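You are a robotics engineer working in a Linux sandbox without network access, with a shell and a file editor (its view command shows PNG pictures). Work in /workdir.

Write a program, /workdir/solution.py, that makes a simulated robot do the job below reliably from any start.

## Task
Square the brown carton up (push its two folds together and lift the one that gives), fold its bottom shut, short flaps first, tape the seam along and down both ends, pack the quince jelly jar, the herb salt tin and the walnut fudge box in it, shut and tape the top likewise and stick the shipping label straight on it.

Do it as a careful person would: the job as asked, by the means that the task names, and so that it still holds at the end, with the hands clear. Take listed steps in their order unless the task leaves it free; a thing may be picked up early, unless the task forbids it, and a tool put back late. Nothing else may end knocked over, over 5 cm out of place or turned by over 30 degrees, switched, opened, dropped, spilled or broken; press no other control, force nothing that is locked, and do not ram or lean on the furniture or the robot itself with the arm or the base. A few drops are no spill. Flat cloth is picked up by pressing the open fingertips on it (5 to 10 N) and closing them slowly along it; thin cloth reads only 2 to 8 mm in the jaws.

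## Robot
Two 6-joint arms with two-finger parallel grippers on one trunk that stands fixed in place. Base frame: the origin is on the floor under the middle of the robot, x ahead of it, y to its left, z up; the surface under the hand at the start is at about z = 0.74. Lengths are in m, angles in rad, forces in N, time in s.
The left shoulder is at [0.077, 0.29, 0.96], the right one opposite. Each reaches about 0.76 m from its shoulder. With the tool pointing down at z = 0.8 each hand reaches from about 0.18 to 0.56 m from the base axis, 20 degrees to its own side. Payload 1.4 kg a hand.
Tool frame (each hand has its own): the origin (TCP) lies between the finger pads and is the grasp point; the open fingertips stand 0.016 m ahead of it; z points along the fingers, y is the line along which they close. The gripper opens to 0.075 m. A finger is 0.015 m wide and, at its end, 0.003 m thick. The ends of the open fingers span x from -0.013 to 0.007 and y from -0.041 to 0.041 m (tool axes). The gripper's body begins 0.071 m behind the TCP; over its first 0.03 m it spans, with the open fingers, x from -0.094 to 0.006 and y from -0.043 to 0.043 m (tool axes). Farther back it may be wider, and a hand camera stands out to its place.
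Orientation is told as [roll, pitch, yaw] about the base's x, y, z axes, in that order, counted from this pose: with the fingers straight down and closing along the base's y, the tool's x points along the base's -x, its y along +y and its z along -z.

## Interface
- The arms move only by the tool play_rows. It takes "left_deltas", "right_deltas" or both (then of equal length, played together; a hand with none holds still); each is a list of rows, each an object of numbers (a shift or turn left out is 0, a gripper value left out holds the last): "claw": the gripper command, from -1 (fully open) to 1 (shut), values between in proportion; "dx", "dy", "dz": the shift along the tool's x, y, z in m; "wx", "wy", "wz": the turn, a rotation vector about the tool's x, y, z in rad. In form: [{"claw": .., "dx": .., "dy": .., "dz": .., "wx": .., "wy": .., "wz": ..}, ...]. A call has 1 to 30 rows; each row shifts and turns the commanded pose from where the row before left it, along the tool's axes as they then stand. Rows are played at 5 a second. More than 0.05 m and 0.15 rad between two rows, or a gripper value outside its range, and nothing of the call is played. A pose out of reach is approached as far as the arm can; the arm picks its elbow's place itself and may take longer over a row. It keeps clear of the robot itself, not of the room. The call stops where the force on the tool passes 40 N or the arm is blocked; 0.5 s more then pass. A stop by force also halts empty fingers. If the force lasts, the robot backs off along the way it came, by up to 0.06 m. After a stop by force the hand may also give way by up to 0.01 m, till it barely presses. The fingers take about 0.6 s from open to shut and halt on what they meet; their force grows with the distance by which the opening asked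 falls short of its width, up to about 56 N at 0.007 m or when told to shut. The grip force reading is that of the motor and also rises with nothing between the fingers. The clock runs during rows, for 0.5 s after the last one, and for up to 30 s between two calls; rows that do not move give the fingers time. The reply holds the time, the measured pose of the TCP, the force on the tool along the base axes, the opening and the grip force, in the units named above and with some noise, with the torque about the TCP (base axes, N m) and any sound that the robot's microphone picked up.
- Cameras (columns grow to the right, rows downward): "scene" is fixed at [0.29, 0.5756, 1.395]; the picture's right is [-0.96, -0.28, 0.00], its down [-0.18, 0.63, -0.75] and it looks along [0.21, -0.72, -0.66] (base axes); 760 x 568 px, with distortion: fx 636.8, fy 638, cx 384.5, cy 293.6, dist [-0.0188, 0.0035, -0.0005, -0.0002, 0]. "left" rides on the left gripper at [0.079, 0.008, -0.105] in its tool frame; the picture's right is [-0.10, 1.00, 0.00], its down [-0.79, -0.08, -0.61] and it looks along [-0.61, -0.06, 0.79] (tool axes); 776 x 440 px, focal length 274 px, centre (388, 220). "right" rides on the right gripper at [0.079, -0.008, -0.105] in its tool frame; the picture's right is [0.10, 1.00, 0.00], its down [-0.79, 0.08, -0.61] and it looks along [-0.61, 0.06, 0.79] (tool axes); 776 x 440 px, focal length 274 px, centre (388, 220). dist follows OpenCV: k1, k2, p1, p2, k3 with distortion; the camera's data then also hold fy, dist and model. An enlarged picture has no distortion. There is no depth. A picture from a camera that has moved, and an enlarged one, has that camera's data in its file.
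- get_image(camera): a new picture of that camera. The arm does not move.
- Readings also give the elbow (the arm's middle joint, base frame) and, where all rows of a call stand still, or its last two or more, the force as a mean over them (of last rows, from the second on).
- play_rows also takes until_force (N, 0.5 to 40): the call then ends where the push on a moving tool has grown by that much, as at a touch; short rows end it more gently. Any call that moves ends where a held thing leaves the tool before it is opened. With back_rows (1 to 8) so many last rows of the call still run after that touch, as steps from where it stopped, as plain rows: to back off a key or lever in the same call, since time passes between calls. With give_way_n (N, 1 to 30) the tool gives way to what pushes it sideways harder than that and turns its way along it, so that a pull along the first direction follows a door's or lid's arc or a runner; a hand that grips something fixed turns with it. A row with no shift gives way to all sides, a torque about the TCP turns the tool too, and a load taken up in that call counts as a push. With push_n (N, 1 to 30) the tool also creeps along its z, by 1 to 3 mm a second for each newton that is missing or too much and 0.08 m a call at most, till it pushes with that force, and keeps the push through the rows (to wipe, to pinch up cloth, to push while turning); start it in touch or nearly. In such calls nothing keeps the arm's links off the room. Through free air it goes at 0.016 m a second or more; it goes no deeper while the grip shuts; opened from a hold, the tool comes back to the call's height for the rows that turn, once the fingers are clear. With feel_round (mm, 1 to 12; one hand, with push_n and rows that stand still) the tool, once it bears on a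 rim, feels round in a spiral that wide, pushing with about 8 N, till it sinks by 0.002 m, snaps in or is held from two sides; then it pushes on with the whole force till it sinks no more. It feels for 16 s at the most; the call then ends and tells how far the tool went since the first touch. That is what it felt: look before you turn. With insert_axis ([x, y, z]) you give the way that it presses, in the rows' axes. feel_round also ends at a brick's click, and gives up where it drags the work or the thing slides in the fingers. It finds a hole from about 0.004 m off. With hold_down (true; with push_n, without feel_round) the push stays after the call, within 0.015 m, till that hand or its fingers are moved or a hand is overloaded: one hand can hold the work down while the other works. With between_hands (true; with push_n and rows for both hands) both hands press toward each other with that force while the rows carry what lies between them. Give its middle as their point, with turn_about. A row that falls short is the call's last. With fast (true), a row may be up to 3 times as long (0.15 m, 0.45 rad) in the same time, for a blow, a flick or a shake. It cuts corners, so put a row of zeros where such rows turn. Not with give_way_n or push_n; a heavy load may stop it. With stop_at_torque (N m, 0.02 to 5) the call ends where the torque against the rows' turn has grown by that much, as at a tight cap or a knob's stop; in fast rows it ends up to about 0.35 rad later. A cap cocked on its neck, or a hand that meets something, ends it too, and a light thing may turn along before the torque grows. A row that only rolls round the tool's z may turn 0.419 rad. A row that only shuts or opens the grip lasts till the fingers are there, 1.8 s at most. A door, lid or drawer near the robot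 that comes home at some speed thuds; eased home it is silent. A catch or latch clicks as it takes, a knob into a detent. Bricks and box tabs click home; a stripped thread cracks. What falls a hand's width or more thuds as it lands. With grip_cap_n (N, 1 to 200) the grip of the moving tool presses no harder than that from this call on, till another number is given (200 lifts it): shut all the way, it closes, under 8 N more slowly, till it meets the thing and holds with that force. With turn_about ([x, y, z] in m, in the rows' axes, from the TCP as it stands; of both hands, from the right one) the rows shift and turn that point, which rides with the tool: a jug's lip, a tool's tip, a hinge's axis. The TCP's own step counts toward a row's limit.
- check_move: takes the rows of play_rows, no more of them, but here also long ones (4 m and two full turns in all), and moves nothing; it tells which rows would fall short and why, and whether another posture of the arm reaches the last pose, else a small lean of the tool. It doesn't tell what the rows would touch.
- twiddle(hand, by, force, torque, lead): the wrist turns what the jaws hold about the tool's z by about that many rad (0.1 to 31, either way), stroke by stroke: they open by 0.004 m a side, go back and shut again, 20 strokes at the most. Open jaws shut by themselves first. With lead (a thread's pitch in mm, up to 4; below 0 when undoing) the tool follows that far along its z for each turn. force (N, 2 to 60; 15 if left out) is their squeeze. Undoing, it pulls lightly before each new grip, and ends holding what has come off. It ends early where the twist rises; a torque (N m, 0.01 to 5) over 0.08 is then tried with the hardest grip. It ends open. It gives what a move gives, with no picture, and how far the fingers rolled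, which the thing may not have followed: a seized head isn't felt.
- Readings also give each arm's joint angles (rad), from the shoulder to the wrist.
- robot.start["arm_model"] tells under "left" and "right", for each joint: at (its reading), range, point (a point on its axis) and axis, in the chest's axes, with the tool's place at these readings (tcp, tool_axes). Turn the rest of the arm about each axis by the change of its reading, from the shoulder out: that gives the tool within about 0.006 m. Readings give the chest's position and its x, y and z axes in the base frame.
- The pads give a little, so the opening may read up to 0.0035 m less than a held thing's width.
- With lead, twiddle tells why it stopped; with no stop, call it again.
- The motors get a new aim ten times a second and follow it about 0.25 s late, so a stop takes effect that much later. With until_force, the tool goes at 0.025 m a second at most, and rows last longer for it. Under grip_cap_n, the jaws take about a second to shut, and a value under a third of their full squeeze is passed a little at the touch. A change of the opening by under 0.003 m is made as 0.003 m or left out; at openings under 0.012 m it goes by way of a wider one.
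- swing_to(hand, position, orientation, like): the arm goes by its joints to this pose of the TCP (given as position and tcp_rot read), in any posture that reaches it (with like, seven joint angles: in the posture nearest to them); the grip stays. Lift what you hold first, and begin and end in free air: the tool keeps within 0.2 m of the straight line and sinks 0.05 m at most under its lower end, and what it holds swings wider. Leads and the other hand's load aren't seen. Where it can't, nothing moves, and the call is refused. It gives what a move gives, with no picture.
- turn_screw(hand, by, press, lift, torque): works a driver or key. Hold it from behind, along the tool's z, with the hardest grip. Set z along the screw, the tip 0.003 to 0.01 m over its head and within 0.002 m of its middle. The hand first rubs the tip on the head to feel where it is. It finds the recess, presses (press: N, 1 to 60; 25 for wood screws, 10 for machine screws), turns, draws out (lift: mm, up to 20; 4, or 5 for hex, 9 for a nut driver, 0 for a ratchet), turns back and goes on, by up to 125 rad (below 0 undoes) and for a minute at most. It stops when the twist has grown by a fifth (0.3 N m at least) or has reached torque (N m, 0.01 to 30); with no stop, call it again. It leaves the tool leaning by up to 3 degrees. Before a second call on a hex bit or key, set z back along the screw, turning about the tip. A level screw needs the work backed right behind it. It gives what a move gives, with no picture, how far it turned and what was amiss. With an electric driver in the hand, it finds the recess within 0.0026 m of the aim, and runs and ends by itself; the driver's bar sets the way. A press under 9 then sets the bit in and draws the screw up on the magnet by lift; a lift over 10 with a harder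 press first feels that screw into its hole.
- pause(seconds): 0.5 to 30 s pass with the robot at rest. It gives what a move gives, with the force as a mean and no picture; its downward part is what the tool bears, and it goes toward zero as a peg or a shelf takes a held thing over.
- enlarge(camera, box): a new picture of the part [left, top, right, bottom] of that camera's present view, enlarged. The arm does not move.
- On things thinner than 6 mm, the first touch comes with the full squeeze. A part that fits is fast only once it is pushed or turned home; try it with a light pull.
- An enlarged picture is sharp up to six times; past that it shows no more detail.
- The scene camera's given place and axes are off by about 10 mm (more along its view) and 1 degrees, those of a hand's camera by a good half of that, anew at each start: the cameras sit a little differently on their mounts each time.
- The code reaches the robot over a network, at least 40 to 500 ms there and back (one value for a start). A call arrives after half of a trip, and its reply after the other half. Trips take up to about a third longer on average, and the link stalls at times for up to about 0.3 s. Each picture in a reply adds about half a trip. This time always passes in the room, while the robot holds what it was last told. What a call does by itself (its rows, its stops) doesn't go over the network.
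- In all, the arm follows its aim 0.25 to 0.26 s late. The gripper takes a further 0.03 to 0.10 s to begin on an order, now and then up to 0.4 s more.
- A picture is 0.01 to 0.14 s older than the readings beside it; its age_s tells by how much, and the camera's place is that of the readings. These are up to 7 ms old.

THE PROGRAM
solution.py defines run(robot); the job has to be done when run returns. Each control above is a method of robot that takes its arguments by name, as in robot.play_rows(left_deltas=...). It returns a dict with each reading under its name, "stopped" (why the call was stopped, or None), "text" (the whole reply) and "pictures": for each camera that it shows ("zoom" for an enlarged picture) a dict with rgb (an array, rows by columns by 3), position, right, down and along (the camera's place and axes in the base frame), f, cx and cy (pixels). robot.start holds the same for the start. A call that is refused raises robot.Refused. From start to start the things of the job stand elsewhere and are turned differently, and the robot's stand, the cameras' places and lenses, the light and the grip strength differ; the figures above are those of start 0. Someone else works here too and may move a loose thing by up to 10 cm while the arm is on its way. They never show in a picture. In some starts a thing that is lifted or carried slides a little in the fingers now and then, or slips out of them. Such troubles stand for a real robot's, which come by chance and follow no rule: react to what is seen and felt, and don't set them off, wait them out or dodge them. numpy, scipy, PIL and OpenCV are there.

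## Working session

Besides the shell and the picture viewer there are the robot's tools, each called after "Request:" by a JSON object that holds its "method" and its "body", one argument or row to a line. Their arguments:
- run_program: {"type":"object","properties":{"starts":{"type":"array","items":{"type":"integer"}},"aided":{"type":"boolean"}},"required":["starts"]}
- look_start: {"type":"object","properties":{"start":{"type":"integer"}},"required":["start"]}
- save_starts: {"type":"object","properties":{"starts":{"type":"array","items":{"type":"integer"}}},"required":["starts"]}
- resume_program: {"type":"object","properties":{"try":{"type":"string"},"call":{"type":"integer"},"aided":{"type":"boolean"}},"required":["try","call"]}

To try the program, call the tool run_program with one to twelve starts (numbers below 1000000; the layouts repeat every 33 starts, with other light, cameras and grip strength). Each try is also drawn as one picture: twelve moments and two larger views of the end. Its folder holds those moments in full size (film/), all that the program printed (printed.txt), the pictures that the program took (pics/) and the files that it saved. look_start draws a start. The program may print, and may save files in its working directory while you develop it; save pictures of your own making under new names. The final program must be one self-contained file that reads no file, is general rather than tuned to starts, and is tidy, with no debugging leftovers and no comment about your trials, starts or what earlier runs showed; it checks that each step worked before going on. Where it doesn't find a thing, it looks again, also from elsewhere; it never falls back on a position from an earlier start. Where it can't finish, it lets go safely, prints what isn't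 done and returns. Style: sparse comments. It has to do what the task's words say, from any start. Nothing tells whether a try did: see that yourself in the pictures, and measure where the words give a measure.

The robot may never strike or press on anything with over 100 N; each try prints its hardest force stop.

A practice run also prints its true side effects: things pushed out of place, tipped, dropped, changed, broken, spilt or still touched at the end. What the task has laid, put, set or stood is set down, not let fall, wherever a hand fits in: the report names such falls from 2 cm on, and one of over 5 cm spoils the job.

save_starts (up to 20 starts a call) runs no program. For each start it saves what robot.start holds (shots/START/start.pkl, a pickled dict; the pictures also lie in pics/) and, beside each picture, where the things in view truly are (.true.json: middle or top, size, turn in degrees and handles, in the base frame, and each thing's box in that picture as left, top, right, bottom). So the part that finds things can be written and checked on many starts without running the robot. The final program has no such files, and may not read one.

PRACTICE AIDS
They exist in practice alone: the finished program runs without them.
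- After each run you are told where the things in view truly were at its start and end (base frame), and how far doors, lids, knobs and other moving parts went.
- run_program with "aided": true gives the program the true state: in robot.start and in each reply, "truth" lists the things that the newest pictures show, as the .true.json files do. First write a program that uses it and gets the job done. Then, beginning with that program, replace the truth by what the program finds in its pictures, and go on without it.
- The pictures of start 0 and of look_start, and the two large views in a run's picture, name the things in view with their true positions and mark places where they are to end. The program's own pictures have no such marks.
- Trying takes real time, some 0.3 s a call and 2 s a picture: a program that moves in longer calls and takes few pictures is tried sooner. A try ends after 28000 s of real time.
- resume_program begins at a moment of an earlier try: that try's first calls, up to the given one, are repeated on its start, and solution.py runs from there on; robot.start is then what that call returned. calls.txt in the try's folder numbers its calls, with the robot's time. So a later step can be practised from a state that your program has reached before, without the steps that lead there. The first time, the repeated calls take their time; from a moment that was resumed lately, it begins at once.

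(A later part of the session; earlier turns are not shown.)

```bash
cd /workdir; cat src/c_rig.py src/d_things.py src/e_camera.py
```

```text
# ---------------------------------------------------------------- moving

FRICTION = np.array([.005, .019, .016, .012, .011, .009])


def timed(poses, step, turn):
    """Poses along a path, one a row, with a gentle start and end."""
    ends = np.r_[0, np.cumsum([max(d / step, a / turn, 1e-6) for d, a in map(gap, poses, poses[1:])])]
    for n in range(1, 999):
        k = np.arange(n)
        speed = np.minimum(1, np.minimum((k + 1) / 2, (n - k) ** 1.5 / 8))
        if speed.sum() >= ends[-1] or (n >= 3 and ends[-1] < 0.3):
            break
    places = np.interp(np.cumsum(speed) / speed.sum() * ends[-1], ends, np.arange(len(ends)))
    pieces = np.minimum(places.astype(int), len(poses) - 2)
    return [between(poses[i], poses[i + 1], t - i) for i, t in zip(pieces, places)]


class Arm:
    """One arm: turns wanted true poses and pushes into rows, allowing for offsets, friction and give."""
    weight, centre = 0.0, TIP

    def __init__(self, hand, reading):
        self.hand = hand
        self.offsets = np.zeros(6)
        self.mount = np.eye(4)
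        self.point = TIP
        self.carry()
        self.note(reading)
        self.jaws = self.width
        self.sync()

    def note(self, reading):
        roll, pitch, yaw = reading[self.hand + '_tcp_rot']
        self.read = pose(rz(yaw) @ ry(pitch) @ rx(roll) @ DOWN, reading[self.hand + '_position'])
        self.width = reading[self.hand + '_width']
        self.felt = np.array(reading[self.hand + '_force'], float)

    def sync(self):
        self.command, self.aim = self.read, self.now()
        self.lag, self.trim, self.push = np.zeros(6), np.zeros(6), np.zeros(3)

    def carry(self, points=(), weight=0.0, centre=TIP):
        self.load, self.weight, self.centre = np.reshape(points, (-1, 3)), weight, centre

    def joints(self):
        return ik(self.hand, self.read)[0] + self.offsets

    def now(self):
        return fk(self.hand, self.joints())

    def points(self):
        return np.vstack([hand_points(self.jaws), self.load])

    def asked(self, q, push):
        """The angles to ask for, so that the joints stand at q and the tool pushes so."""
        weighed = leaning(self.hand, q, EZ * self.weight, self.centre) - q
        return leaning(self.hand, q, push, self.point) + weighed - self.offsets

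    def row(self, T):
        q = ik(self.hand, T)[0]
        step = q - ik(self.hand, self.aim)[0]
        self.aim = T
        self.lag = np.clip(self.lag + step / 0.002, -1, 1)
        self.trim = self.trim * np.exp(-np.abs(step) / 0.05)
        D = inv(self.command) @ fk(self.hand, self.asked(q, self.push) + self.lag * FRICTION + self.trim)
        v = np.r_[D[:3, 3], logr(D[:3, :3])]
        v /= max(1, np.linalg.norm(v[:3]) / 0.0499, np.linalg.norm(v[3:]) / 0.1499)
        self.command = nudge(self.command, v)
        return dict(zip(('dx', 'dy', 'dz', 'wx', 'wy', 'wz'), map(float, v)))


class Rig:
    """Both arms, and the solids that they have to keep clear of."""

    def __init__(self, robot):
        self.robot = robot
        self.arms = {hand: Arm(hand, robot.start) for hand in HANDS}
        self.things = {}

    def __getitem__(self, hand):
        return self.arms[hand]

    def call(self, name, **arguments):
        reply = getattr(self.robot, name)(**arguments)
        if 'left_position' in reply:
            for arm in self.arms.values():
                arm.note(reply)
        return reply

    def solids(self, hand=None, without=(), **more):
        """All known solids; with a hand, those of the other arm too."""
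        solids = dict(FIXTURES)
        for thing, parts in {**self.things, **more}.items():
            if thing not in without:
                solids.update({f'{thing} {name}': part for name, part in parts.items()})
        if hand:
            other = self[other_of(hand)]
            solids.update(arm_solids(other.hand, other.aim, other.jaws))
            if len(other.load):
                solids['load'] = box(other.aim, other.load.min(0), other.load.max(0))
        return solids

    def play(self, paths, jaws=None, pushes=None, late=False, **options):
        """Follows a pose a row with each hand, while its push goes over to the one given."""
        count = max(map(len, paths.values()))
        pushes = {hand: push if np.ndim(push) == 2 else np.linspace(self[hand].push, push, count + 1)[1:]
                  for hand, push in (pushes or {}).items()}
        for hand, path in paths.items():
            need(ik(hand, np.array(path))[1].min() > -0.02, f'the {hand} hand cannot reach')
        jaws = {hand: np.atleast_1d(widths) for hand, widths in (jaws or {}).items()}
        for hand, widths in jaws.items():
            self[hand].jaws = widths[-1]
        for first in range(0, count, 30):
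            rows = {hand + '_deltas': [] for hand in paths}
            for i in range(first, min(count, first + 30)):
                for hand, path in paths.items():
                    arm = self[hand]
                    if hand in pushes:
                        arm.push = pushes[hand][i]
                    row = arm.row(path[min(i, len(path) - 1)])
                    if hand in jaws and (not late or i >= len(path) - 4):
                        row['claw'] = float(np.clip(1 - 2 * jaws[hand][min(i, len(jaws[hand]) - 1)] / OPEN, -1, 1))
                    rows[hand + '_deltas'].append(row)
            reply = self.call('play_rows', **rows, **options)
            cut = reply['stopped'] or next((key for key in reply if 'out of reach' in key), None)
            if cut:
                for hand in HANDS if reply['stopped'] else paths:
                    self[hand].sync()
                return cut
        return None

    def move(self, step=0.035, turn=0.11, jaws=None, pushes=None, **goals):
        """Straight moves through the given pose or poses of each hand."""
        paths = {hand: timed([self[hand].aim, *np.reshape(goal, (-1, 4, 4))], step, turn)
                 for hand, goal in goals.items()}
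        return self.play(paths, jaws, pushes)

    def trace(self, hand, legs):
        """Goes through legs of (pose, push, rows) without a halt between them."""
        T, push = self[hand].aim, self[hand].push
        path, pushes = [], []
        for goal, force, rows in legs:
            path += [between(T, goal, (k + 1) / rows) for k in range(rows)]
            pushes += list(np.linspace(push, force, rows + 1)[1:])
            T, push = goal, force
        return self.play({hand: path}, pushes={hand: np.array(pushes)})

    def press(self, rows=4, **pushes):
        return self.play({hand: [self[hand].aim] * rows for hand in pushes}, pushes=pushes)

    def grip(self, hand, width, **options):
        return self.play({hand: [self[hand].aim]}, {hand: width}, **options)

    def path_to(self, hand, goal, jaws, solids):
        arm = self[hand]
        q, margin = ik(hand, goal)
        need(margin > 0, f'the {hand} hand cannot reach')
        points = np.vstack([arm.points(), hand_points(jaws)[:2 * len(FINGER)]])
        corners = route(hand, ik(hand, arm.aim)[0], q, points, solids)
        need(corners, f'no free way for the {hand} hand')
        steps = [a + (b - a) * t for a, b in zip(corners, corners[1:]) for t in np.arange(12) / 12]
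        return timed(list(fk(hand, np.array(steps + [q]))), 0.042, 0.13)

    def travel(self, jaws=None, without=(), **goals):
        """Takes the hands to their goals round all that is known, together where that is safe."""
        jaws = jaws or {}
        if len(goals) == 2:
            paths = {hand: self.path_to(hand, goal, jaws.get(hand, self[hand].jaws), self.solids(None, without))
                     for hand, goal in goals.items()}
            if self.apart(paths):
                return self.play(paths, jaws, {hand: np.zeros(3) for hand in goals}, late=True)
        for hand, goal in goals.items():
            path = self.path_to(hand, goal, jaws.get(hand, self[hand].jaws), self.solids(hand, without))
            cut = self.play({hand: path}, {hand: jaws[hand]} if hand in jaws else None, {hand: np.zeros(3)},
                            late=True)
            if cut:
                return cut
        return None

    def apart(self, paths):
        for i in range(max(map(len, paths.values()))):
            left, right = (paths[hand][min(i, len(paths[hand]) - 1)] for hand in HANDS)
            solids = arm_solids('left', left, OPEN)
            if clearance('right', ik('right', right)[0][None], self['right'].points(), solids)[0] < 0.025:
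                return False
        return True

    def settle(self, *hands, tries=2, within=0.002):
        """Takes out what friction has left of the way to the aim."""
        for _ in range(tries):
            off = [h for h in hands if (np.array(gap(self[h].now(), self[h].aim)) > [within, 0.015]).any()]
            for arm in map(self.arms.get, off):
                miss = ik(arm.hand, arm.aim)[0] - arm.joints()
                large = np.abs(miss) > 0.002
                arm.trim = np.where(large, np.where(np.sign(miss) * arm.lag > 0.9, arm.trim + miss, 0), arm.trim)
                arm.lag = np.where(large, np.sign(miss), arm.lag)
            if off:
                self.play({hand: [self[hand].aim] * 2 for hand in off})


def other_of(hand):
    return 'left' if hand == 'right' else 'right'
# ---------------------------------------------------------------- the things

LONG, SHORT, CARD, FLAP = 0.21, 0.145, 0.0035, 0.0735
CREASE = {'front': 0.053, 'right': 0.049, 'back': 0.053, 'left': 0.049}
ENDS = {'bottom': -1, 'top': 1}
LID = 0.053 + CARD / 2
FRONT, BACK = ('front', 'bottom'), ('back', 'bottom')
SHORTS = (('right', 'bottom'), ('left', 'bottom'))


class Carton:
    """Frame: middle of the front wall's outside; x to the right wall, y to the top, z to the back wall."""

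    def __init__(self, frame, angle, flaps=None):
        self.frame, self.angle, self.flaps = frame, angle, dict(flaps or {})

    def but(self, frame=None, angle=None, flaps=None):
        return Carton(self.frame if frame is None else frame, self.angle if angle is None else angle,
                      {**self.flaps, **(flaps or {})})

    def wall(self, name):
        """Frame on the inside of a wall, at the fold where it begins (x along it, z inward), and its length."""
        turn, x, up, length = {'front': (0, -1, 0, LONG), 'right': (self.angle, 1, 0, SHORT),
                               'back': (np.pi, 1, 1, LONG), 'left': (np.pi + self.angle, -1, 1, SHORT)}[name]
        fold = np.array([x * LONG / 2, 0, CARD]) + up * SHORT * ry(-self.angle)[:, 0]
        return self.frame @ pose(ry(-turn), fold), length

    def flap(self, name, end, angle=None):
        """Frame in the middle of a flap's crease: y toward its free edge, z to its inner side."""
        W, length = self.wall(name)
        angle = self.flaps.get((name, end), 0) if angle is None else angle
        return W @ pose(rz(np.pi * (end == 'bottom')) @ rx(angle), [length / 2, ENDS[end] * CREASE[name], -CARD / 2])

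    def panels(self):
        """Name, frame and two opposite corners of each piece of card."""
        for name, half in CREASE.items():
            W, length = self.wall(name)
            yield name, W, [0, -half, -CARD], [length, half, 0]
            for end in ENDS:
                yield (name, end), self.flap(name, end), [CARD - length / 2, 0, -CARD / 2], \
                    [length / 2 - CARD, FLAP, CARD / 2]

    def solids(self, without=()):
        return {name: box(T, lo, hi) for name, T, lo, hi in self.panels() if name not in without}

    def middle(self):
        return apply(self.frame, EZ * CARD + SHORT / 2 * ry(-self.angle)[:, 0])

    def lid(self):
        """Frame on the shut 'bottom': x along the seam to the right wall, y to the back wall, z outward."""
        return pose(self.frame[:3, :3] @ rx(np.pi / 2), self.middle() - self.frame[:3, 1] * LID)

    def folded(self, front, back, short=None):
        """The same carton with its 'bottom' flaps folded by so many degrees."""
        shorts = {} if short is None else dict.fromkeys(SHORTS, rad(short))
        return self.but(flaps={FRONT: rad(front), BACK: rad(back), **shorts})


def standing(x, y, yaw, angle=np.pi / 2, packed=False):
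    """The carton on end. Its upper end is called 'bottom'; the lower one is shut once it is turned for packing."""
    c = Carton(pose(rz(yaw) @ rx(-np.pi / 2)), angle, {(name, 'top'): packed * np.pi / 2 for name in CREASE})
    return c.but(shift([x, y, TABLE + (LID if packed else CREASE['front'] + FLAP)] - c.middle()) @ c.frame)


GOODS = {'box': (.11, .05, .036), 'jar': (.054, .054, .075), 'tin': (.052, .052, .06)}


def good_solids(name, T):
    x, y, z = GOODS[name]
    return {'': box(T, [-x / 2, -y / 2, 0], [x / 2, y / 2, z]) if name == 'box' else cylinder(T, x / 2, 0, z)}


def good_points(name):
    x, y, z = GOODS[name]
    return shell([-x / 2, -y / 2, 0], [x / 2, y / 2, z], .02) if name == 'box' else rings([0, 0], x / 2, (0, z / 2, z))


ROLLER = np.array([.1415, -.0505, .029])
GUN = np.vstack([rings([.037, .0075], .0545, (0, .029, .058), 16), rings(ROLLER, .012, (0, .029, .056), 8),
                 shell([-.1535, -.028, .014], [-.03, -.006, .044], .025)])


def gun_solids(G):
    return {'roll': cylinder(G @ shift([.037, .0075, 0]), .0545, 0, .058),
            'roller': cylinder(G @ shift(ROLLER * [1, 1, 0]), .012, 0, .056),
            'blade': box(G, [.09, -.045, 0], [.135, -.022, .056]),
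            'handle': box(G, [-.1535, -.028, .014], [-.03, -.006, .044])}


LABEL, LABEL_HEIGHT = (0.1, 0.064), 0.075


def stand_solids(L):
    return {'post': box(L, [-.004, -.024, -LABEL_HEIGHT], [.07, .024, -.001]),
            'foot': box(L, [-.0225, -.045, -LABEL_HEIGHT], [.0825, .045, -.058])}
# ---------------------------------------------------------------- cameras

def camera_pose(data):
    u, _, v = np.linalg.svd(np.c_[data['right'], data['down'], data['along']])
    return pose(u @ v, data['position'])


def view_pose(rig, hand, target, direction, distance, spread=24):
    """A free pose from which the hand's camera sees the target, beside the fingers, along about that direction."""
    arm = rig[hand]
    sight = axes(direction, [.3, .5, .1])
    sights, cost = variants(sight, (sight[:, 0], spread), (sight[:, 1], spread), weight=0.6)
    sights, cost = sights[::3], cost[::3]
    u, v, roll = grid((-.5, 0, .5), (-.45, -.25), rad(np.arange(0, 360, 20)))
    inside = rz(roll) @ np.array([axes([a, b, 1], EX).T for a, b in zip(u, v)])
    cameras = pose(sights[:, None] @ inside, (target - sights[:, :, 2] * distance)[:, None])
    options = cameras.reshape(-1, 4, 4) @ inv(arm.mount @ arm.lens)
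    cost = (cost[:, None] + abs(u) * 0.2).ravel()
    cost += 0.05 * np.abs(ik(hand, options)[0] - ik(hand, arm.aim)[0]).max(1)
    points = np.vstack([hand_points(OPEN), arm.load])
    return options[select(hand, 'look', options, [(np.eye(4), rig.solids(hand))], points, cost, 0.03)]
```

```bash
cd /workdir; cat src/h_carton.py src/i_shut.py src/j_pack.py
```

```text
# ---------------------------------------------------------------- handling the carton

SPOT = {False: (0.445, -0.185, rad(135)), True: (0.467, -0.19, rad(135))}


def slanted(slant, side):
    """The tool's axes with the jaws astride a flap, coming in over its free edge at a slant."""
    z = np.c_[np.sin(rad(slant)), -np.cos(rad(slant)), 0 * slant]
    y = side[:, None] * EZ
    return np.stack([np.cross(y, z), y, z], -1)


def pinches(slants, places, depth):
    """Ways to take a flap by its faces, in the flap's frame, with the slant and the place of each."""
    slant, place, side = grid(slants, places, (-1, 1))
    tips = np.c_[place, 0 * place + FLAP - depth, 0 * place]
    return pose(slanted(slant, side), tips) @ shift(-TIP), slant, place


def shift_carton(rig, goal):
    """The right hand slides the open carton to the goal by an upright flap."""
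    c = rig.carton
    holds, slant, place = pinches(range(-48, 49, 8), (-.04, -.02, 0, .02, .04), .03)
    stages = [(raised(s.flap(*BACK, 0), up), rig.solids('right', carton=s.solids([BACK])))
              for s in (c, goal) for up in (0, .04)]
    H = holds[select('right', 'slide the carton', holds, stages, hand_points(.04), abs(slant) * .003 + abs(place) * 3)]
    A, B = c.flap(*BACK, 0) @ H, goal.flap(*BACK, 0) @ H
    rig.travel(right=raised(A, 0.045), jaws={'right': 0.05})
    rig.move(right=A, step=0.02)
    rig.settle('right')
    rig.play({'right': [A] * 5}, {'right': [.03, .015, .005, 0]})
    need(rig['right'].width > 0.0008, 'the flap is not between the fingers')
    rig.move(right=[raised(between(A, B, t), 0.003) for t in (.2, .8)] + [B], step=0.015, turn=0.07)
    rig.settle('right')
    rig.play({'right': [B] * 4}, {'right': 0.04})
    rig.move(right=raised(B, 0.045))
    return rig.see_carton(goal)
# ---------------------------------------------------------------- shutting an end

def fold_short_flaps(rig, most):
    """Each hand bends a short flap in with the pad of a finger, both at once so that the carton stays put."""
    c, flaps, width = rig.carton, dict(zip(HANDS, SHORTS)), 0.04
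    slant, tilt, side = grid(range(-48, 49, 8), range(0, 61, 6), (-1, 1))
    R = rx(-rad(tilt)) @ slanted(slant, side)
    pads = np.c_[0 * side + 0.003, -side * width / 2, 0 * side + 0.014]
    options = pose(R) @ shift(-pads)
    points = hand_points(width)
    points = points[points[:, 2] < -0.012]
    creases = {hand: c.flap(*flaps[hand], 0) for hand in HANDS}
    F = {hand: pose(axes(creases[other_of(hand)][:3, 3] - T[:3, 3], T[:3, 0]), T[:3, 3])
         for hand, T in creases.items()}

    def spot(hand, part, out=0.0, up=0.0):
        return F[hand] @ shift(rx(rad(most[hand]) * part) @ [0, 0.055 + up, -CARD / 2 - out])

    def bent(part):
        return c.but(flaps={flaps[hand]: rad(most[hand]) * part for hand in HANDS})

    H = {}
    for hand in HANDS * 2:
        other = other_of(hand)
        stages = [(spot(hand, *way), {**rig.solids(carton=bent(way[0]).solids([flaps[hand]])),
                                      **(arm_solids(other, spot(other, *way) @ H[other], width) if H else {})})
                  for way in ((0, .025, .03), (0,), (.3,), (.6,), (.92,))]
        k = select(hand, 'fold a short flap', options, stages, points, abs(slant) * .003 + abs(tilt - 15) * .006, .015)
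        H[hand], rig[hand].point = options[k], pads[k]

    def follow(parts, force, step, *off):
        pushes = {hand: F[hand][:3, :3] @ rx(rad(most[hand]) * parts[-1]) @ EZ * force for hand in HANDS}
        rig.move(**{hand: [spot(hand, part, *off) @ H[hand] for part in parts] for hand in HANDS}, step=step,
                 pushes=pushes)

    rig.travel(**{hand: spot(hand, 0, .025, .03) @ H[hand] for hand in HANDS}, jaws=dict.fromkeys(HANDS, width))
    follow([0], 0, .015, .008)
    rig.settle(*HANDS)
    follow([.06], 2.5, .012)
    for first, last in ((.06, .22), (.22, .5), (.5, .75), (.75, 1)):
        follow(np.linspace(first, last, 5), 3.3, .012)
    rig.call('pause', seconds=4)
    rig.debug('bent')
    follow(np.linspace(1, .47, 8), 0, .02)
    rig.move(**{hand: rig[hand].aim @ shift(-EZ * .03) for hand in HANDS})
    for arm in rig.arms.values():
        arm.point = TIP
    return rig.see_carton(bent(0.58))


def pinch_end(rig, flap, others):
    """The left hand takes an upright long flap by its near end. Returns the hold."""
    c, way = rig.carton, 1 if flap == FRONT else -1
    holds, slant, _ = pinches(way * np.arange(48, 97, 8), -way * np.array([.08, .07]), 0.018)
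    stages = [(c.flap(*flap, rad(angle)), {**rig.solids(carton=c.solids([flap, *SHORTS])), **others})
              for angle in (0, 40, 75)] + [(c.flap(*flap, rad(80)), TRUNK, -EZ * 3)]
    H = holds[select('left', 'bend a long flap', holds, stages, hand_points(0.01), abs(abs(slant) - 80) * .002)]
    A = c.flap(*flap) @ H
    rig.travel(left=A @ shift(-EZ * 0.045), jaws={'left': 0.04})
    rig.move(left=A, step=0.015)
    rig.settle('left')
    rig.play({'left': [A] * 4}, {'left': [.02, .01, 0]})
    need(rig['left'].width > 0.0008, 'a long flap is not between the fingers')
    return H


def bend(rig, flap, H, first, last, down):
    poses = [rig.carton.flap(*flap, rad(angle)) @ H for angle in np.linspace(first, last, 8)]
    rig.move(left=poses, step=0.012, pushes={'left': -EZ * down})


def let_spring(rig, flap, H):
    bend(rig, flap, H, 80, 48, 0)
    rig.play({'left': [rig['left'].aim] * 3}, {'left': 0.025})
    rig.move(left=rig['left'].aim @ shift(-EZ * 0.05), step=0.02)
    return rig.see_carton(rig.carton.but(flaps={flap: rad(45), **dict.fromkeys(SHORTS, rad(87))}))


def bend_long_flaps(rig):
    """Bends the long flaps till they stay half shut; under the first, the right hand holds the short ones down."""
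    c = rig.carton
    lid = c.lid()
    tilt, aside = grid(range(10, 41, 5), (.025, .035, .045))
    holds = pose(rx(-rad(tilt)) @ axes(-EZ, EY), np.c_[0 * tilt, aside, 0 * tilt - 0.03]) @ shift(-TIP)
    stages = [(lid @ shift([0, .015, .07]), rig.solids(carton=c.folded(0, -15, 80).solids())),
              *((lid, rig.solids(carton=c.folded(angle, -15).solids(SHORTS))) for angle in (0, 40, 75))]
    hold = lid @ holds[select('right', 'hold the short flaps', holds, stages, hand_points(OPEN), tilt * .002)]
    H = pinch_end(rig, FRONT, arm_solids('right', hold, OPEN))
    rig.travel(right=raised(hold, 0.02) @ shift(-EZ * 0.05), jaws={'right': OPEN})
    rig.settle('right')
    rig.move(right=[raised(hold, 0.008) @ shift(-EZ * 0.04), hold], step=0.015, pushes={'right': -EZ * 2})
    rig.debug('held')
    bend(rig, FRONT, H, 0, 80, 2)
    rig.debug('rolled')
    rig.move(right=hold @ shift(-EZ * 0.06), pushes={'right': 0 * EZ})
    rig.believe(c.folded(80, 0, 90))
    rig.travel(right=REST['right'])
    let_spring(rig, FRONT, H)
    H = pinch_end(rig, BACK, {})
    rig.press(left=-EZ * 2.5)
    bend(rig, BACK, H, 0, 80, 2.5)
    rig.call('pause', seconds=4)
    rig.debug('rolled')
    return let_spring(rig, BACK, H)


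def hold_shut(rig, others):
    """The left hand presses both long flaps down with its open fingertips, and stays clear of the other solids."""
    shut, point = rig.carton.folded(90, 90, 90), np.array([.005, 0, .016])
    lid = shut.lid()
    tilt, along = grid(range(30, 76, 5), (.04, .06, .08))
    holds = pose(ry(rad(tilt)) @ axes(-EZ, EX), along[:, None] * EX) @ shift(-point)
    around = rig.solids(carton=shut.solids([FRONT, BACK, *SHORTS]))
    stages = [(raised(lid, 0.07), rig.solids()), *((lid, {**around, **solids}) for solids in others)]
    H = lid @ holds[select('left', 'hold the flaps down', holds, stages, hand_points(.03), tilt * .004 + along * 2, .02)]
    rig['left'].point = point
    rig.travel(left=raised(H, 0.08), jaws={'left': OPEN})
    rig.move(left=raised(H, 0.05))
    rig.settle('left')
    angles, radius = rad(np.r_[np.linspace(40, 90, 14), 90, 90]), 0.058
    widths = np.minimum(OPEN, SHORT + CARD - 2 * radius * np.sin(angles) + CARD * np.cos(angles))
    pushes = -EZ * np.interp(np.arange(16), [-1, 3, 8, 15], [0, 5, 8, 11])[:, None]
    rig.play({'left': [raised(H, radius * np.cos(angle)) for angle in angles]}, {'left': widths}, {'left': pushes})
    return rig.see_carton(shut)
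# ---------------------------------------------------------------- packing

# For each good: its place on the carton's floor, its lean toward the middle, the tool's pitch, and the grip's place.
STOWAGE = {'box': ((0, -.038), -20, -5, .01), 'jar': ((0, .034), 12, 10, 0), 'tin': ((.067, .03), 12, 5, 0)}
SQUEEZE = {'box': 12, 'jar': 25, 'tin': 20}
WEIGHT = {'box': 1.2, 'jar': 2.2, 'tin': 1.2}
FLOOR = 2 * CARD + 0.0005


def hold_on(name, yaw, pitch, along=0.0):
    """The tool's pose on a good, with the fingertips a little under its top."""
    R = rz(rad(yaw)) @ ry(rad(pitch)) @ axes(-EZ, EX)
    depth = 0.018 if name == 'box' else 0.023
    return pose(R, rz(rad(yaw)) @ EX * along + EZ * (GOODS[name][2] - depth) - R @ TIP)


def yaws_of(name):
    return (0, 180) if name == 'box' else range(0, 360, 15)


def pick_up(rig, hand, name, plan):
    """Takes a good with the hold that plan(its frame) gives, and returns that hold."""
    arm, width = rig[hand], GOODS[name][1]
    for _ in range(4):
        G = rig.places[name]
        H = plan(G)
        rig.travel(**{hand: raised(G @ H, 0.06)}, jaws={hand: OPEN})
        G, before = rig.see_good(name, hand), G
        if gap(G, before)[0] > 0.02 or gap(G, before)[1] > 0.2:
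            continue
        rig.move(**{hand: [raised(G @ H, 0.035), G @ H]}, step=0.02)
        rig.settle(hand)
        rig.grip(hand, 0, grip_cap_n=SQUEEZE[name])
        if abs(arm.width - width) < 0.007:
            H = inv(G) @ arm.now()
            arm.carry(apply(inv(H), good_points(name)), WEIGHT[name], apply(inv(H), EZ * GOODS[name][2] / 2))
            del rig.things[name]
            return H
        rig.grip(hand, OPEN)
        rig.move(**{hand: raised(G @ H, 0.06)})
    raise Failed(f'the {name} could not be gripped')


def let_go(rig, hand, width):
    rig[hand].carry()
    rig.play({hand: [rig[hand].aim] * 4}, {hand: width}, grip_cap_n=200)


def relay(rig, name, spots):
    """The left hand brings a good to the freest of the spots."""
    yaw, pitch = grid(yaws_of(name), range(-55, 16, 10))
    holds = np.array([hold_on(name, *pair) for pair in zip(yaw, pitch)])
    points, solids = hand_points(OPEN), rig.solids('left', [name])
    spot = max(spots, key=lambda p: min(.05, *(distance(s, np.r_[p, .77]) - GOODS[name][0] / 2 for key, s in
                                               solids.items() if key != 'table')))

    def plan(G):
        stages = [(raised(G, up), solids) for up in (0, .06)]
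        return holds[select('left', f'take the {name}', holds, stages, points, np.abs(pitch + 20) * .004)]

    H = pick_up(rig, 'left', name, plan)
    turns = pose(rz(rad(np.arange(0, 360, 10))))
    G = planar(*spot, 0)
    cost = np.abs(ik('left', G @ turns @ H)[0][:, 5]) * 0.1
    G = G @ turns[select('left', f'put the {name} down', turns @ H, [(raised(G, up), solids) for up in (0, .06)],
                         points, cost)]
    rig.move(left=raised(rig['left'].aim, 0.03), step=0.02)
    rig.travel(left=raised(G @ H, 0.03))
    rig.move(left=raised(G @ H, -0.002), step=0.01)
    let_go(rig, 'left', OPEN)
    rig.move(left=raised(G @ H, 0.06))
    rig.note_good(name, G)


def stow(rig, name):
    """The right hand sets a good down in the carton, leaning so that the hand stays clear of the walls."""
    (x, y), lean, pitch, along = STOWAGE[name]
    holds = np.array([hold_on(name, yaw, pitch, along) for yaw in yaws_of(name)])

    def plan(G):
        stages = [(raised(G, up), rig.solids('right', [name])) for up in (0, .06)]
        cost = np.abs(ik('right', G @ holds)[0][:, 5] - 0.6) * 0.1
        return holds[select('right', f'take the {name}', holds, stages, hand_points(OPEN), cost)]

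    pick_up(rig, 'right', name, plan)
    rig.move(right=raised(rig['right'].aim, 0.03), step=0.02)
    lid = rig.see_carton(rig.carton).lid()
    floor = planar(*lid[:2, 3], heading(lid[:3, 0]), TABLE + FLOOR)
    edge = -np.sign(y) * GOODS[name][1] / 2 * EY

    def over(up, part):
        T = floor @ shift(np.array([x, y * part, up]) + edge) @ pose(rx(rad(lean) * part)) @ shift(-edge)
        return within_reach('right', T @ hold_on(name, 0, pitch, along))

    way = [over(*point) for point in ((.205, 0), (.15, 0), (.1, .3), (.06, .75), (.015, 1))]
    rig.travel(right=way[0])
    rig.move(right=way[1:], step=0.025)
    rig.settle('right')
    rig.move(right=over(-0.002, 1), step=0.008)
    let_go(rig, 'right', GOODS[name][1] + 0.01)
    rig.move(right=[over(0, 1) @ shift(-EZ * 0.03), *way[2:0:-1], over(0.18, 0)], step=0.025)


def pack(rig):
    for name in STOWAGE:
        relay(rig, name, [(.33, -.02), (.33, .02), (.37, .03), (.33, .06), (.4, .06)])
        rig.travel(left=REST['left'])
        stow(rig, name)
        rig.travel(right=REST['right'])
```

```bash
cd /workdir; cat src/k_tape.py src/l_label.py; cat runs/072_start3/solution.py; cat dev/lab.py
```

```text
# ---------------------------------------------------------------- taping

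# The roller's way: mm along the seam, mm over the lid, the handle's rise in degrees, N along, N up, and rows.
FAR_HALF = [(-135, -62, 84, 0, 0, 4), (-120.5, -62, 84, 1.5, 0, 4), (-120.5, -62, 84, 5.5, 0, 4),
            (-120.5, -62, 84, 5.5, .5, 1), (-120.5, -8, 84, 5.5, .8, 8), (-120.5, -8, 84, 1.5, .5, 3),
            (-118.5, 6, 84, 1.5, .3, 2), (-110, 9, 83, 1.5, -.5, 2), (-110, 8.4, 82, 2.7, -5, 3),
            (-110, 9, 82, 1, -.5, 3), (-97, 13, 80, 1, 0, 3), (-97, 12, 80, .5, -6, 3), (-60, 12, 68, .5, -6, 5)]
NEAR_HALF = [(0, 12, 56, .5, -6, 6), (50, 12, 48, .5, -6, 5), (98, 12, 43, .5, -6, 5), (100, 12, 42, .5, -2, 2),
             (110, 8.4, 42, 0, -1.5, 2), (110, 8.4, 42, -1.8, -5, 3), (111, 9, 41, 0, -1, 3),
             (121.5, 3, 39, 0, -.3, 2), (120.5, -9, 36, -1, -.3, 2), (120.5, -9, 36, -5.5, -.5, 4),
             (120.5, -30, 31, -5.5, -.8, 4), (120.5, -62, 30, -5.5, -.8, 4)]
CUT = [(120.5, -62, 38, -4.5, -.3, 3), (120.5, -62, 62, -4.5, -.3, 9), (120.5, -62, 62, 0, 0, 3),
       (145, -62, 62, 0, 0, 4)]
GUN_WEIGHT, GUN_CENTRE, HANDLE = 4.5, np.array([.02, 0, .029]), 0.022
BACKHAND = pose(ry(-rad(20)) @ axes(-EZ, EX), [-.045, -.017, .008]) @ shift(-TIP)


def gun_at(along, up, rise):
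    """The gun's frame in the lid's."""
    R = ry(-rad(rise)) @ np.array([[-1.0, 0, 0], [0, 0, 1], [0, 1, 0]])
    return pose(R, np.array([along, 0, up]) / 1000) @ shift(-ROLLER)


def take_gun(rig, hold):
    """The right hand takes the tape gun by its handle, and returns the hold as it came out."""
    arm = rig['right']
    for _ in range(4):
        before = rig.places['gun']
        rig.travel(right=raised(before @ hold, 0.07), jaws={'right': 0.055})
        G = rig.see_gun()
        if gap(G, before)[0] > 0.02 or gap(G, before)[1] > 0.2:
            continue
        rig.move(right=[raised(G @ hold, 0.05), G @ hold], step=0.02)
        rig.settle('right')
        rig.grip('right', 0)
        if abs(arm.width - HANDLE) < 0.005:
            H = inv(G) @ arm.now()
            del rig.things['gun']
            arm.carry(apply(inv(H), GUN), GUN_WEIGHT, apply(inv(H), GUN_CENTRE))
            rig.move(right=raised(G @ H, 0.06), step=0.02)
            return H
        rig.grip('right', 0.055)
        rig.move(right=raised(G @ hold, 0.07))
    raise Failed('the tape gun could not be gripped')


def lay_gun(rig, G, H):
    rig.travel(right=raised(G @ H, 0.04))
    rig.move(right=raised(G @ H, 0.004), step=0.012)
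    rig['right'].carry()
    rig['right'].point = TIP
    rig.move(right=G @ H, step=0.005)
    rig.grip('right', 0.055)
    rig.move(right=raised(G @ H, 0.07))
    rig.note_gun(G)


def gun_sweep(rig, lid, H, legs, asked=False):
    """The right arm and the gun as solids at each leg, where they stand or where they are asked to."""
    sweep = []
    for *place, along, up, _ in legs:
        T = lid @ gun_at(*place) @ H
        if asked:
            T = fk('right', rig['right'].asked(ik('right', T)[0], lid[:3, :3] @ [along, 0, up]))
        sweep.append({**arm_solids('right', T, HANDLE), **gun_solids(T @ inv(H))})
    return sweep


def roll_on(rig, lid, H, legs):
    cut = rig.trace('right', [(lid @ gun_at(*place) @ H, lid[:3, :3] @ [along, 0, up], rows)
                              for *place, along, up, rows in legs])
    need(not cut, f'the tape gun was stopped ({cut})')


def hold_aside(rig, lid, H):
    """The left hand leaves the seam and holds the carton by the far edge of its lid."""
    arm, P = rig['left'], lid @ shift([.055, -.053, 0])
    late = [NEAR_HALF[k] for k in (1, 4, 10, 11)]
    stages = [(P, {**rig.solids(), **solids}) for solids in gun_sweep(rig, lid, H, [FAR_HALF[-1], *late])]
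    stages += [(P, grown(solids, 0.02), -EZ * 15) for solids in gun_sweep(rig, lid, H, [*late, *CUT[1::2]], True)]
    hold, merit = choose('left', stages, lambda R: 0.4 * np.arccos(-R[:, 2, 2]))
    need(merit > 0.1, 'the left hand finds no way to hold the carton')
    rig.press(left=0 * EZ)
    rig.move(left=raised(arm.aim, 0.025))
    arm.point = TIP
    rig.travel(left=raised(P @ hold, 0.025), jaws={'left': 0})
    rig.move(left=P @ hold, step=0.01, pushes={'left': -EZ * 3})
    rig.press(left=-EZ * 15)


def tape(rig):
    """Shuts the long flaps and runs tape up the far wall, along the seam and down the near wall."""
    stand = rig.places['gun']
    lid = hold_shut(rig, gun_sweep(rig, rig.carton.lid(), BACKHAND, FAR_HALF[::4])).lid()
    rig.debug('shut')
    H = take_gun(rig, BACKHAND)
    rig['right'].point = apply(inv(H), ROLLER)
    rig.travel(right=lid @ gun_at(-150, -60, 80) @ H)
    rig.settle('right')
    rig.press(left=-EZ * 17)
    rig.debug('ready')
    roll_on(rig, lid, H, FAR_HALF)
    rig.debug('half')
    hold_aside(rig, lid, H)
    roll_on(rig, lid, H, NEAR_HALF)
    rig.debug('down')
    roll_on(rig, lid, H, CUT)
    rig.debug('cut')
    rig.press(left=0 * EZ)
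    rig.move(left=raised(rig['left'].aim, 0.03))
    rig.travel(left=REST['left'])
    lay_gun(rig, stand, H)
# ---------------------------------------------------------------- the label

def plan_label(rig, L, lid):
    """A pinch on the label's overhanging corner, how the label tips in it on the stand, and its place on the lid."""
    slant, side, roll, turn, first, last = grid(range(15, 76, 15), (-1, 1), (-1, 1), (0, 180), range(0, 31, 5),
                                                (5, 10, 15))
    ahead, up = np.c_[np.cos(rad(slant)), -side * np.sin(rad(slant)), 0 * slant], roll[:, None] * EZ
    tips = np.c_[0 * slant - 0.03, side * 0.02, 0 * slant]
    holds = pose(np.stack([np.cross(up, ahead), up, ahead], -1), tips) @ shift(-TIP)

    def tipped(pitch, across):
        corner = np.c_[0 * slant + LABEL[0] / 2, -side * across, 0 * slant]
        return shift(corner) @ pose(rotv(np.cross(EZ, ahead) * rad(pitch)[:, None])) @ shift(-corner)

    taken = tipped(first, 0.02)
    places = pose(rz(rad(turn))) @ shift(side[:, None] * EY * 0.037)
    laid = places @ tipped(last, LABEL[1] / 2)
    meeting = pose((taken @ holds)[:, :3, :3], tips) @ shift(-TIP)
    options = np.array([meeting @ shift(-EZ * 0.035), meeting, taken @ holds, laid @ holds])
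    points = hand_points(0.01)
    k = select('left', 'place the label', options, [(T, rig.solids()) for T in (L, L, L, lid)],
               points[points[:, 2] < -0.012], first * .012 + last * .015 + abs(slant - 60) * .003, 0.008)
    return holds[k], meeting[k], taken[k], places[k], laid[k]


def stick_label(rig):
    left, lid = rig['left'], rig.carton.lid()
    H, meeting, taken, place, laid = plan_label(rig, rig.places['label'], lid)
    rig.travel(left=rig.places['label'] @ meeting @ shift(-EZ * 0.04), jaws={'left': 0.035})
    L = rig.see_label()
    rig.move(left=L @ meeting, step=0.015)
    rig.settle('left')
    rig.debug('round')
    parts = np.linspace(0, 1, 7)
    rig.play({'left': [between(L @ meeting, L @ taken @ H, t) for t in parts] + [L @ taken @ H] * 2},
             {'left': 0.024 * (1 - parts)})
    rig.debug('pinched')
    rig.move(left=raised(left.aim, 0.025), step=0.008)
    rig.debug('lifted')
    left.carry(apply(inv(H), shell([-.05, -.032, 0], [.05, .032, 0], .02)))
    rig.travel(left=raised(lid @ laid @ H, 0.03))
    rig.settle('left')
    rig.debug('over')
    rig.mark('over', H=H, place=place, laid=laid)
import sys; sys.path.insert(0,'/workdir/dev')
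from lab import *
def run(robot): start(robot,go,'/workdir/runs/071_start3/mark_over.pkl')
def tell(g,tag):
    if DRY: return
    g.call('enlarge',camera='scene',box=[330,150,510,285]); a=g['left']; lid=g.carton.lid()
    for t in g.newest:
        if t['name']=='shipping label': print('   ',tag,(apply(inv(lid),t['centre'])*1000).round(),t['yaw'],t['tilt'],t['foot_top_z'],a.width,'tips',*[mm(apply(inv(lid)@g[h].now(),TIP)) for h in HANDS])
def go(g):
    lid=g.carton.lid(); H,place,laid=(g.keep[k] for k in('H','place','laid')); L,R=g['left'],g['right']; D=lid@place
    low=pose((lid@laid@H)[:3,:3],apply(D@H,TIP)+EZ*.006)@shift(-TIP)
    P=D@shift([.025,-.003,0]); left=arm_solids('left',low,.01)
    K,m=choose('right',[(P,{**g.solids(),**left}),(raised(P,.04),{**g.solids(),**arm_solids('left',L.aim,.01)}),(D@shift([-.035,0,0]),g.solids())],lambda R:.5*np.arccos(-R[:,2,2]))
    L.carry(); g.move(left=raised(lid@laid@H,.012),step=.008); tell(g,'touch')
    g.move(left=lid@laid@H,step=.008); tell(g,'laid')
    g.move(left=low,step=.008); tell(g,'low')
    g.travel(right=raised(P@K,.04),jaws={'right':0}); g.move(right=raised(P@K,.003),step=.012); g.move(right=P@K,step=.005,pushes={'right':-EZ*5}); tell(g,'pressed')
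    g.play({'left':[low]*3},{'left':.008}); tell(g,'open'); g.move(left=raised(low,.002)@shift(-EZ*.04),step=.008); tell(g,'out'); g.travel(left=REST['left'])
    g.press(right=0*EZ); g.move(right=raised(P@K,.03)); tell(g,'free'); g.mark('free',K=K)
    for u,v in ((0,0),(-.035,0)):
        P=D@shift([u,v,0]); g.move(right=[raised(P@K,.03),raised(P@K,.003)],step=.015); g.move(right=P@K,step=.005,pushes={'right':-EZ*5}); g.press(right=0*EZ); g.move(right=raised(P@K,.03)); tell(g,'dab')
    g.travel(right=fk('right',np.array([.5,-.1,1.7,1.1,1.57,0]))); tell(g,'end')
"""Development harness: loads src/*.py, adds truth-based looking, marks and prints."""
import os, sys, glob, pickle, time
for _f in sorted(glob.glob('/workdir/src/[a-z]_*.py')): exec(compile(open(_f).read(), _f, 'exec'))
np.set_printoptions(precision=3, suppress=True, linewidth=220)
DRY = bool(os.environ.get('DRY')); deg = np.degrees
def mm(v): return np.round(np.asarray(v)*1000).astype(int)
def true_carton(things):
    """Carton from one picture's truth."""
    t = {x['name'].replace('brown carton ', ''): x for x in things}
    w = [v['now'] if 'back' not in k else 180-v['now'] for k, v in t.items() if k.endswith('wall')]
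    if not w: return None
    c = Carton(np.eye(4), rad(w[0])); P = []; Q = []; A = []; B = []
    for k, v in t.items():
        s = k.split()
        if k == 'brown carton': P.append(EZ*CARD/2); Q.append(v['centre'])
        elif s[-1] == 'wall':
            W, L = c.wall(s[0]); P.append(apply(W, [L/2, 0, -CARD/2])); Q.append(v['centre']); A.append(-EY); B.append(v['axis'])
        elif s[-1] == 'flap':
            F = c.flap(s[0], s[1], 0); P.append(F[:3, 3]); Q.append(v['pivot']); A.append(F[:3, 0]); B.append(v['axis']); c.flaps[s[0], s[1]] = rad(v['now'])
    P, Q = np.array(P), np.array(Q); R = Rotation.align_vectors(np.r_[Q-Q.mean(0), np.array(B)*.07], np.r_[P-P.mean(0), np.array(A)*.07])[0].as_matrix()
    c.frame = pose(R, Q.mean(0)-R@P.mean(0)); return c
def true_solids(t):
    S = {}
    for k, v in t.items():
        if 'size' in v and 'centre' in v and 'carton' not in k:
            T = pose(rz(rad(v['yaw'])), v['centre']); s = np.array(v['size'])/2; n = k.split()[-1]
            if n == 'gun': S[n] = gun_solids(planar(*v['centre'][:2], rad(v['yaw'])))
            else: S[n] = {0: cylinder(T, s[0], -s[2], s[2]) if n in ('jar', 'tin') else box(T, -s, s)}
    return S
def describe(c):
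    R = c.frame[:3, :3]
    return (f"mid={mm(c.middle())} x={R[:,0].round(2)} y={R[:,1].round(2)} wall={deg(c.angle):.1f} " +
            ' '.join(f'{k[0][0]}{k[1][0]}={deg(a):.0f}' for k, a in sorted(c.flaps.items(), key=lambda a: a[0][::-1]) if abs(a) > .03))
_Base = globals().get('Job', Rig)
class Lab(_Base):
    def __init__(s, robot):
        s.n = 0; s.truth = {}; s.newest = []; s.log = []; s.shots = []
        s.take(robot.start); _Base.__init__(s, robot)
    def take(s, r):
        if r.get('truth'):
            s.newest = r['truth']
            for t in r['truth']: s.truth[t['name']] = t
    def call(s, name, **k):
        r = _Base.call(s, name, **k); s.n += 1; s.take(r)
        if 'left_position' in r:
            s.t = r['time']
            extra = [l for l in r['text'].split('\n') if l.strip() and not l.startswith(('time', 'left_', 'right_', 'chest', 'left joints', 'right joints'))]
            if extra: print('  TEXT', s.n, ' / '.join(extra)[:300])
        return r
    def play(s, paths, jaws=None, pushes=None, **o):
        if DRY:
            out = {}
            for h, p in paths.items():
                q = ik(h, np.array(p))[0]; P = np.vstack([hand_points(np.ravel((jaws or {}).get(h, s[h].jaws))[-1]), s[h].load])
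                for k, v in s.solids(None if len(paths) == 2 else h).items():
                    d = clearance(h, q, P, {k: v}).min()
                    if d < .004: out[h[0]+':'+k.replace("carton ", "").replace("'", "")] = int(d*1000)
            if len(paths) == 2 and not s.apart(paths): out['arms'] = 0
            if out: print('  CLOSE', s.n+1, out)
        return _Base.play(s, paths, jaws, pushes, **o)
    def cheat_cal(s, path='/workdir/dev/cal3.pkl'):
        x = pickle.load(open(path, 'rb'))
        for h, k in (('left', 0), ('right', 12)):
            s[h].offsets = x[k:k+6]; s[h].mount = pose(rotv(x[k+9:k+12]), x[k+6:k+9]); s[h].sync()
    def believe(s, c): s.carton = c; s.things['carton'] = c.solids()
    def peek(s, tag='', expect=None, cam='scene', hands=HANDS, frame=None):
        if expect is not None: s.believe(expect)
        if not DRY:
            s.call('get_image', camera=cam); c = true_carton(s.newest)
            if c is not None: s.believe(s.carton.but(c.frame, c.angle, c.flaps))
        F = s.carton.frame if frame is None else frame
        print(f'[{s.n} {getattr(s,"t",0):.0f}s] {tag}', describe(s.carton), *[f"{h[0]}:{mm(apply(inv(F)@s[h].now(),s[h].point))} e={mm(F[:3,:3].T@(apply(s[h].now(),s[h].point)-apply(s[h].aim,s[h].point)))}" for h in hands])
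        return s.carton
    def check(s, ok, what):
        if not DRY: need(ok, what)
    def mark(s, name, **keep):
        s.keep = {**getattr(s, 'keep', {}), **keep}
        pickle.dump({k: v for k, v in s.__dict__.items() if k not in ('robot', 'log', 'shots')}, open(f'mark_{name}.pkl', 'wb')); print('MARK', name, 'call', s.n)
def start(robot, go, mark=None):
    if mark:
        g = Lab.__new__(Lab); g.__dict__.update(pickle.load(open(mark, 'rb'))); g.robot = robot; g.log = []; g.shots = []
        if DRY: robot.T = {h: g[h].command for h in HANDS}; robot.w = {h: g[h].width for h in HANDS}
    else: g = Lab(robot)
    try: go(g)
    except Failed as e:
        print('FAILED', e)
        if DRY: raise
def at(T, p): return T@shift(p)
def off(R, z):
    """Angle of each rotation's z axis from a direction."""
    return np.arccos(np.clip(R[..., 2]@unit(z), -1, 1))
def told(tag, H, m, F=np.eye(4)): print(f'  {tag}: merit {m:.2f} z={(F@H)[:3,2].round(2)} x={(F@H)[:3,0].round(2)}'); return H
def why(hand, H, stages, P, grace=0.):
    for F, S, *f in stages:
        q, m = ik(hand, F@H); q = leaning(hand, q, f[0]) if f else q; d = {k: clearance(hand, q[None], P, {k: v}, grace)[0] for k, v in S.items()}; k = min(d, key=d.get)
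        print(f'     p={mm((F@H)[:3,3])} z={(F@H)[:3,2].round(2)} q={q.round(2)} m={m:.2f} {k} {d[k]*1000:.0f}')
def canon(c, packed=None):
    """True carton relabelled so that its upper end is 'bottom' and x points to the left."""
    if abs(c.frame[2,1])<.7: return c
    M=c.middle(); R=c.frame[:3,:3]; fl=dict(c.flaps); ang=c.angle; sw={'front':'back','back':'front','left':'right','right':'left','top':'bottom','bottom':'top'}
    if R[2,1]>0: R=R@rx(np.pi); ang=np.pi-ang; fl={(sw[n] if n in('front','back') else n,sw[e]):a for (n,e),a in fl.items()}
    if R[1,0]<0: R=R@ry(np.pi); fl={(sw[n],e):a for (n,e),a in fl.items()}
    n=Carton(pose(R),ang,fl); return n.but(shift(M-n.middle())@n.frame)
def _see_carton(s, expect, *a, **k):
    s.believe(expect)
    if not DRY:
        for cam in ('scene','right','left'):
            s.call('get_image', camera=cam); c=true_carton(s.newest)
            if c is not None: c=canon(c); s.believe(expect.but(c.frame,c.angle,c.flaps)); break
    print(f'[{s.n} {getattr(s,"t",0):.0f}s]', sys._getframe(1).f_code.co_name, describe(s.carton)); return s.carton
def _note_good(s, name, G): s.places[name]=G; s.things[name]=good_solids(name,G)
def _see_good(s, name, hand):
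    if not DRY:
        s.call('get_image', camera=hand)
        for t in s.newest:
            if t['name'].split()[-1]==name:
                G=planar(*t['centre'][:2],rad(t['yaw'])); y0=heading(s.places[name][:3,0]); y=y0+wrap(rad(t['yaw'])-y0,np.pi)*(name=='box')
                print('   good',name,t['centre'],t['yaw'],t['tilt'],'off',mm(G[:2,3]-s.places[name][:2,3])); s.note_good(name,planar(*t['centre'][:2],y))
    return s.places[name]
Lab.see_carton=_see_carton; Lab.note_good=_note_good; Lab.see_good=_see_good
_best_of=best_of
def best_of(hand, options, *a, **k):
    i,m=_best_of(hand,options,*a,**k); f=sys._getframe(1)
    if f.f_code.co_name=='select' or (f.f_code.co_name=='choose' and f.f_locals['spread'] is None):
        T=a[0][0][0]@(options[i] if np.ndim(options)==3 else options[0,i]); print(f"  {hand[0]} {f.f_locals.get('what',sys._getframe(2).f_code.co_name)}: m={m:.2f} k={i} z={T[:3,2].round(2)} x={T[:3,0].round(1)}")
        if m<.3 and np.ndim(options)==3: why(hand,options[i],a[0],a[1])
    return i,m
_play=Lab.play
def _dry_play(s, paths, jaws=None, pushes=None, **o):
    r=_play(s,paths,jaws,pushes,**o)
    if DRY:
        for h,w in (jaws or {}).items():
            if np.ravel(w)[-1]==0:
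                f=sys._getframe(1); W=.002
                while f:
                    if f.f_code.co_name=='pick_up': W=GOODS[f.f_locals['name']][1]
                    if 'gun' in f.f_code.co_name: W=.022
                    f=f.f_back
                s[h].width=s.robot.w[h]=W
    elif r: print('  CUT',s.n,r)
    return r
Lab.play=_dry_play
def _debug(s, tag):
    if not DRY:
        s.call('get_image', camera='scene'); c=true_carton(s.newest)
        c=s.carton if c is None else canon(c)
    else: c=s.carton
    F=c.lid() if abs(c.frame[2,1])>.7 else c.frame
    print(f'[{s.n} {getattr(s,"t",0):.0f}s] ({tag})', describe(c), *[f"{h[0]}:{mm(apply(inv(F)@s[h].now(),s[h].point))} e={mm(F[:3,:3].T@(apply(s[h].now(),s[h].point)-apply(s[h].aim,s[h].point)))}" for h in HANDS])
def _note_gun(s,G): s.places['gun']=G; s.things['gun']=gun_solids(G)
def _see_gun(s):
    if not DRY:
        s.call('get_image',camera='right')
        for t in s.newest:
            if t['name']=='red tape gun': G=planar(*t['centre'][:2],rad(t['yaw'])); print('   gun',t['centre'],t['yaw'],'off',mm(G[:2,3]-s.places['gun'][:2,3])); s.note_gun(G)
    return s.places['gun']
Lab.debug=_debug; Lab.note_gun=_note_gun; Lab.see_gun=_see_gun
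def lenses(g,n=3):
    st=pickle.load(open(f'/workdir/shots/{n}/start.pkl','rb'))
    for h in HANDS: g[h].lens=inv(Arm(h,st).read)@camera_pose(st['pictures'][h])
def closeup(g,h,target,d,dist,size,spread=24):
    g.travel(**{h:view_pose(g,h,target,d,dist,spread)},jaws={h:OPEN}); C=g[h].now()@g[h].mount@g[h].lens; Y=apply(inv(C),target); u=Y[:2]/Y[2]*274+[388,220]; w=size/Y[2]*137
    u=np.clip(u,[w,w*.75],[776-w,440-w*.75]); g.call('enlarge',camera=h,box=[int(v) for v in (u[0]-w,u[1]-w*.75,u[0]+w,u[1]+w*.75)])
def _note_label(s,L): s.places['label']=L; s.things['stand']=stand_solids(L)
def _see_label(s):
    if not DRY:
        s.call('get_image',camera='left')
        for t in s.newest:
            if t['name']=='shipping label': s.note_label(planar(*t['centre'][:2],rad(t['yaw']+90),.815))
    return s.places['label']
Lab.note_label=_note_label; Lab.see_label=_see_label
```

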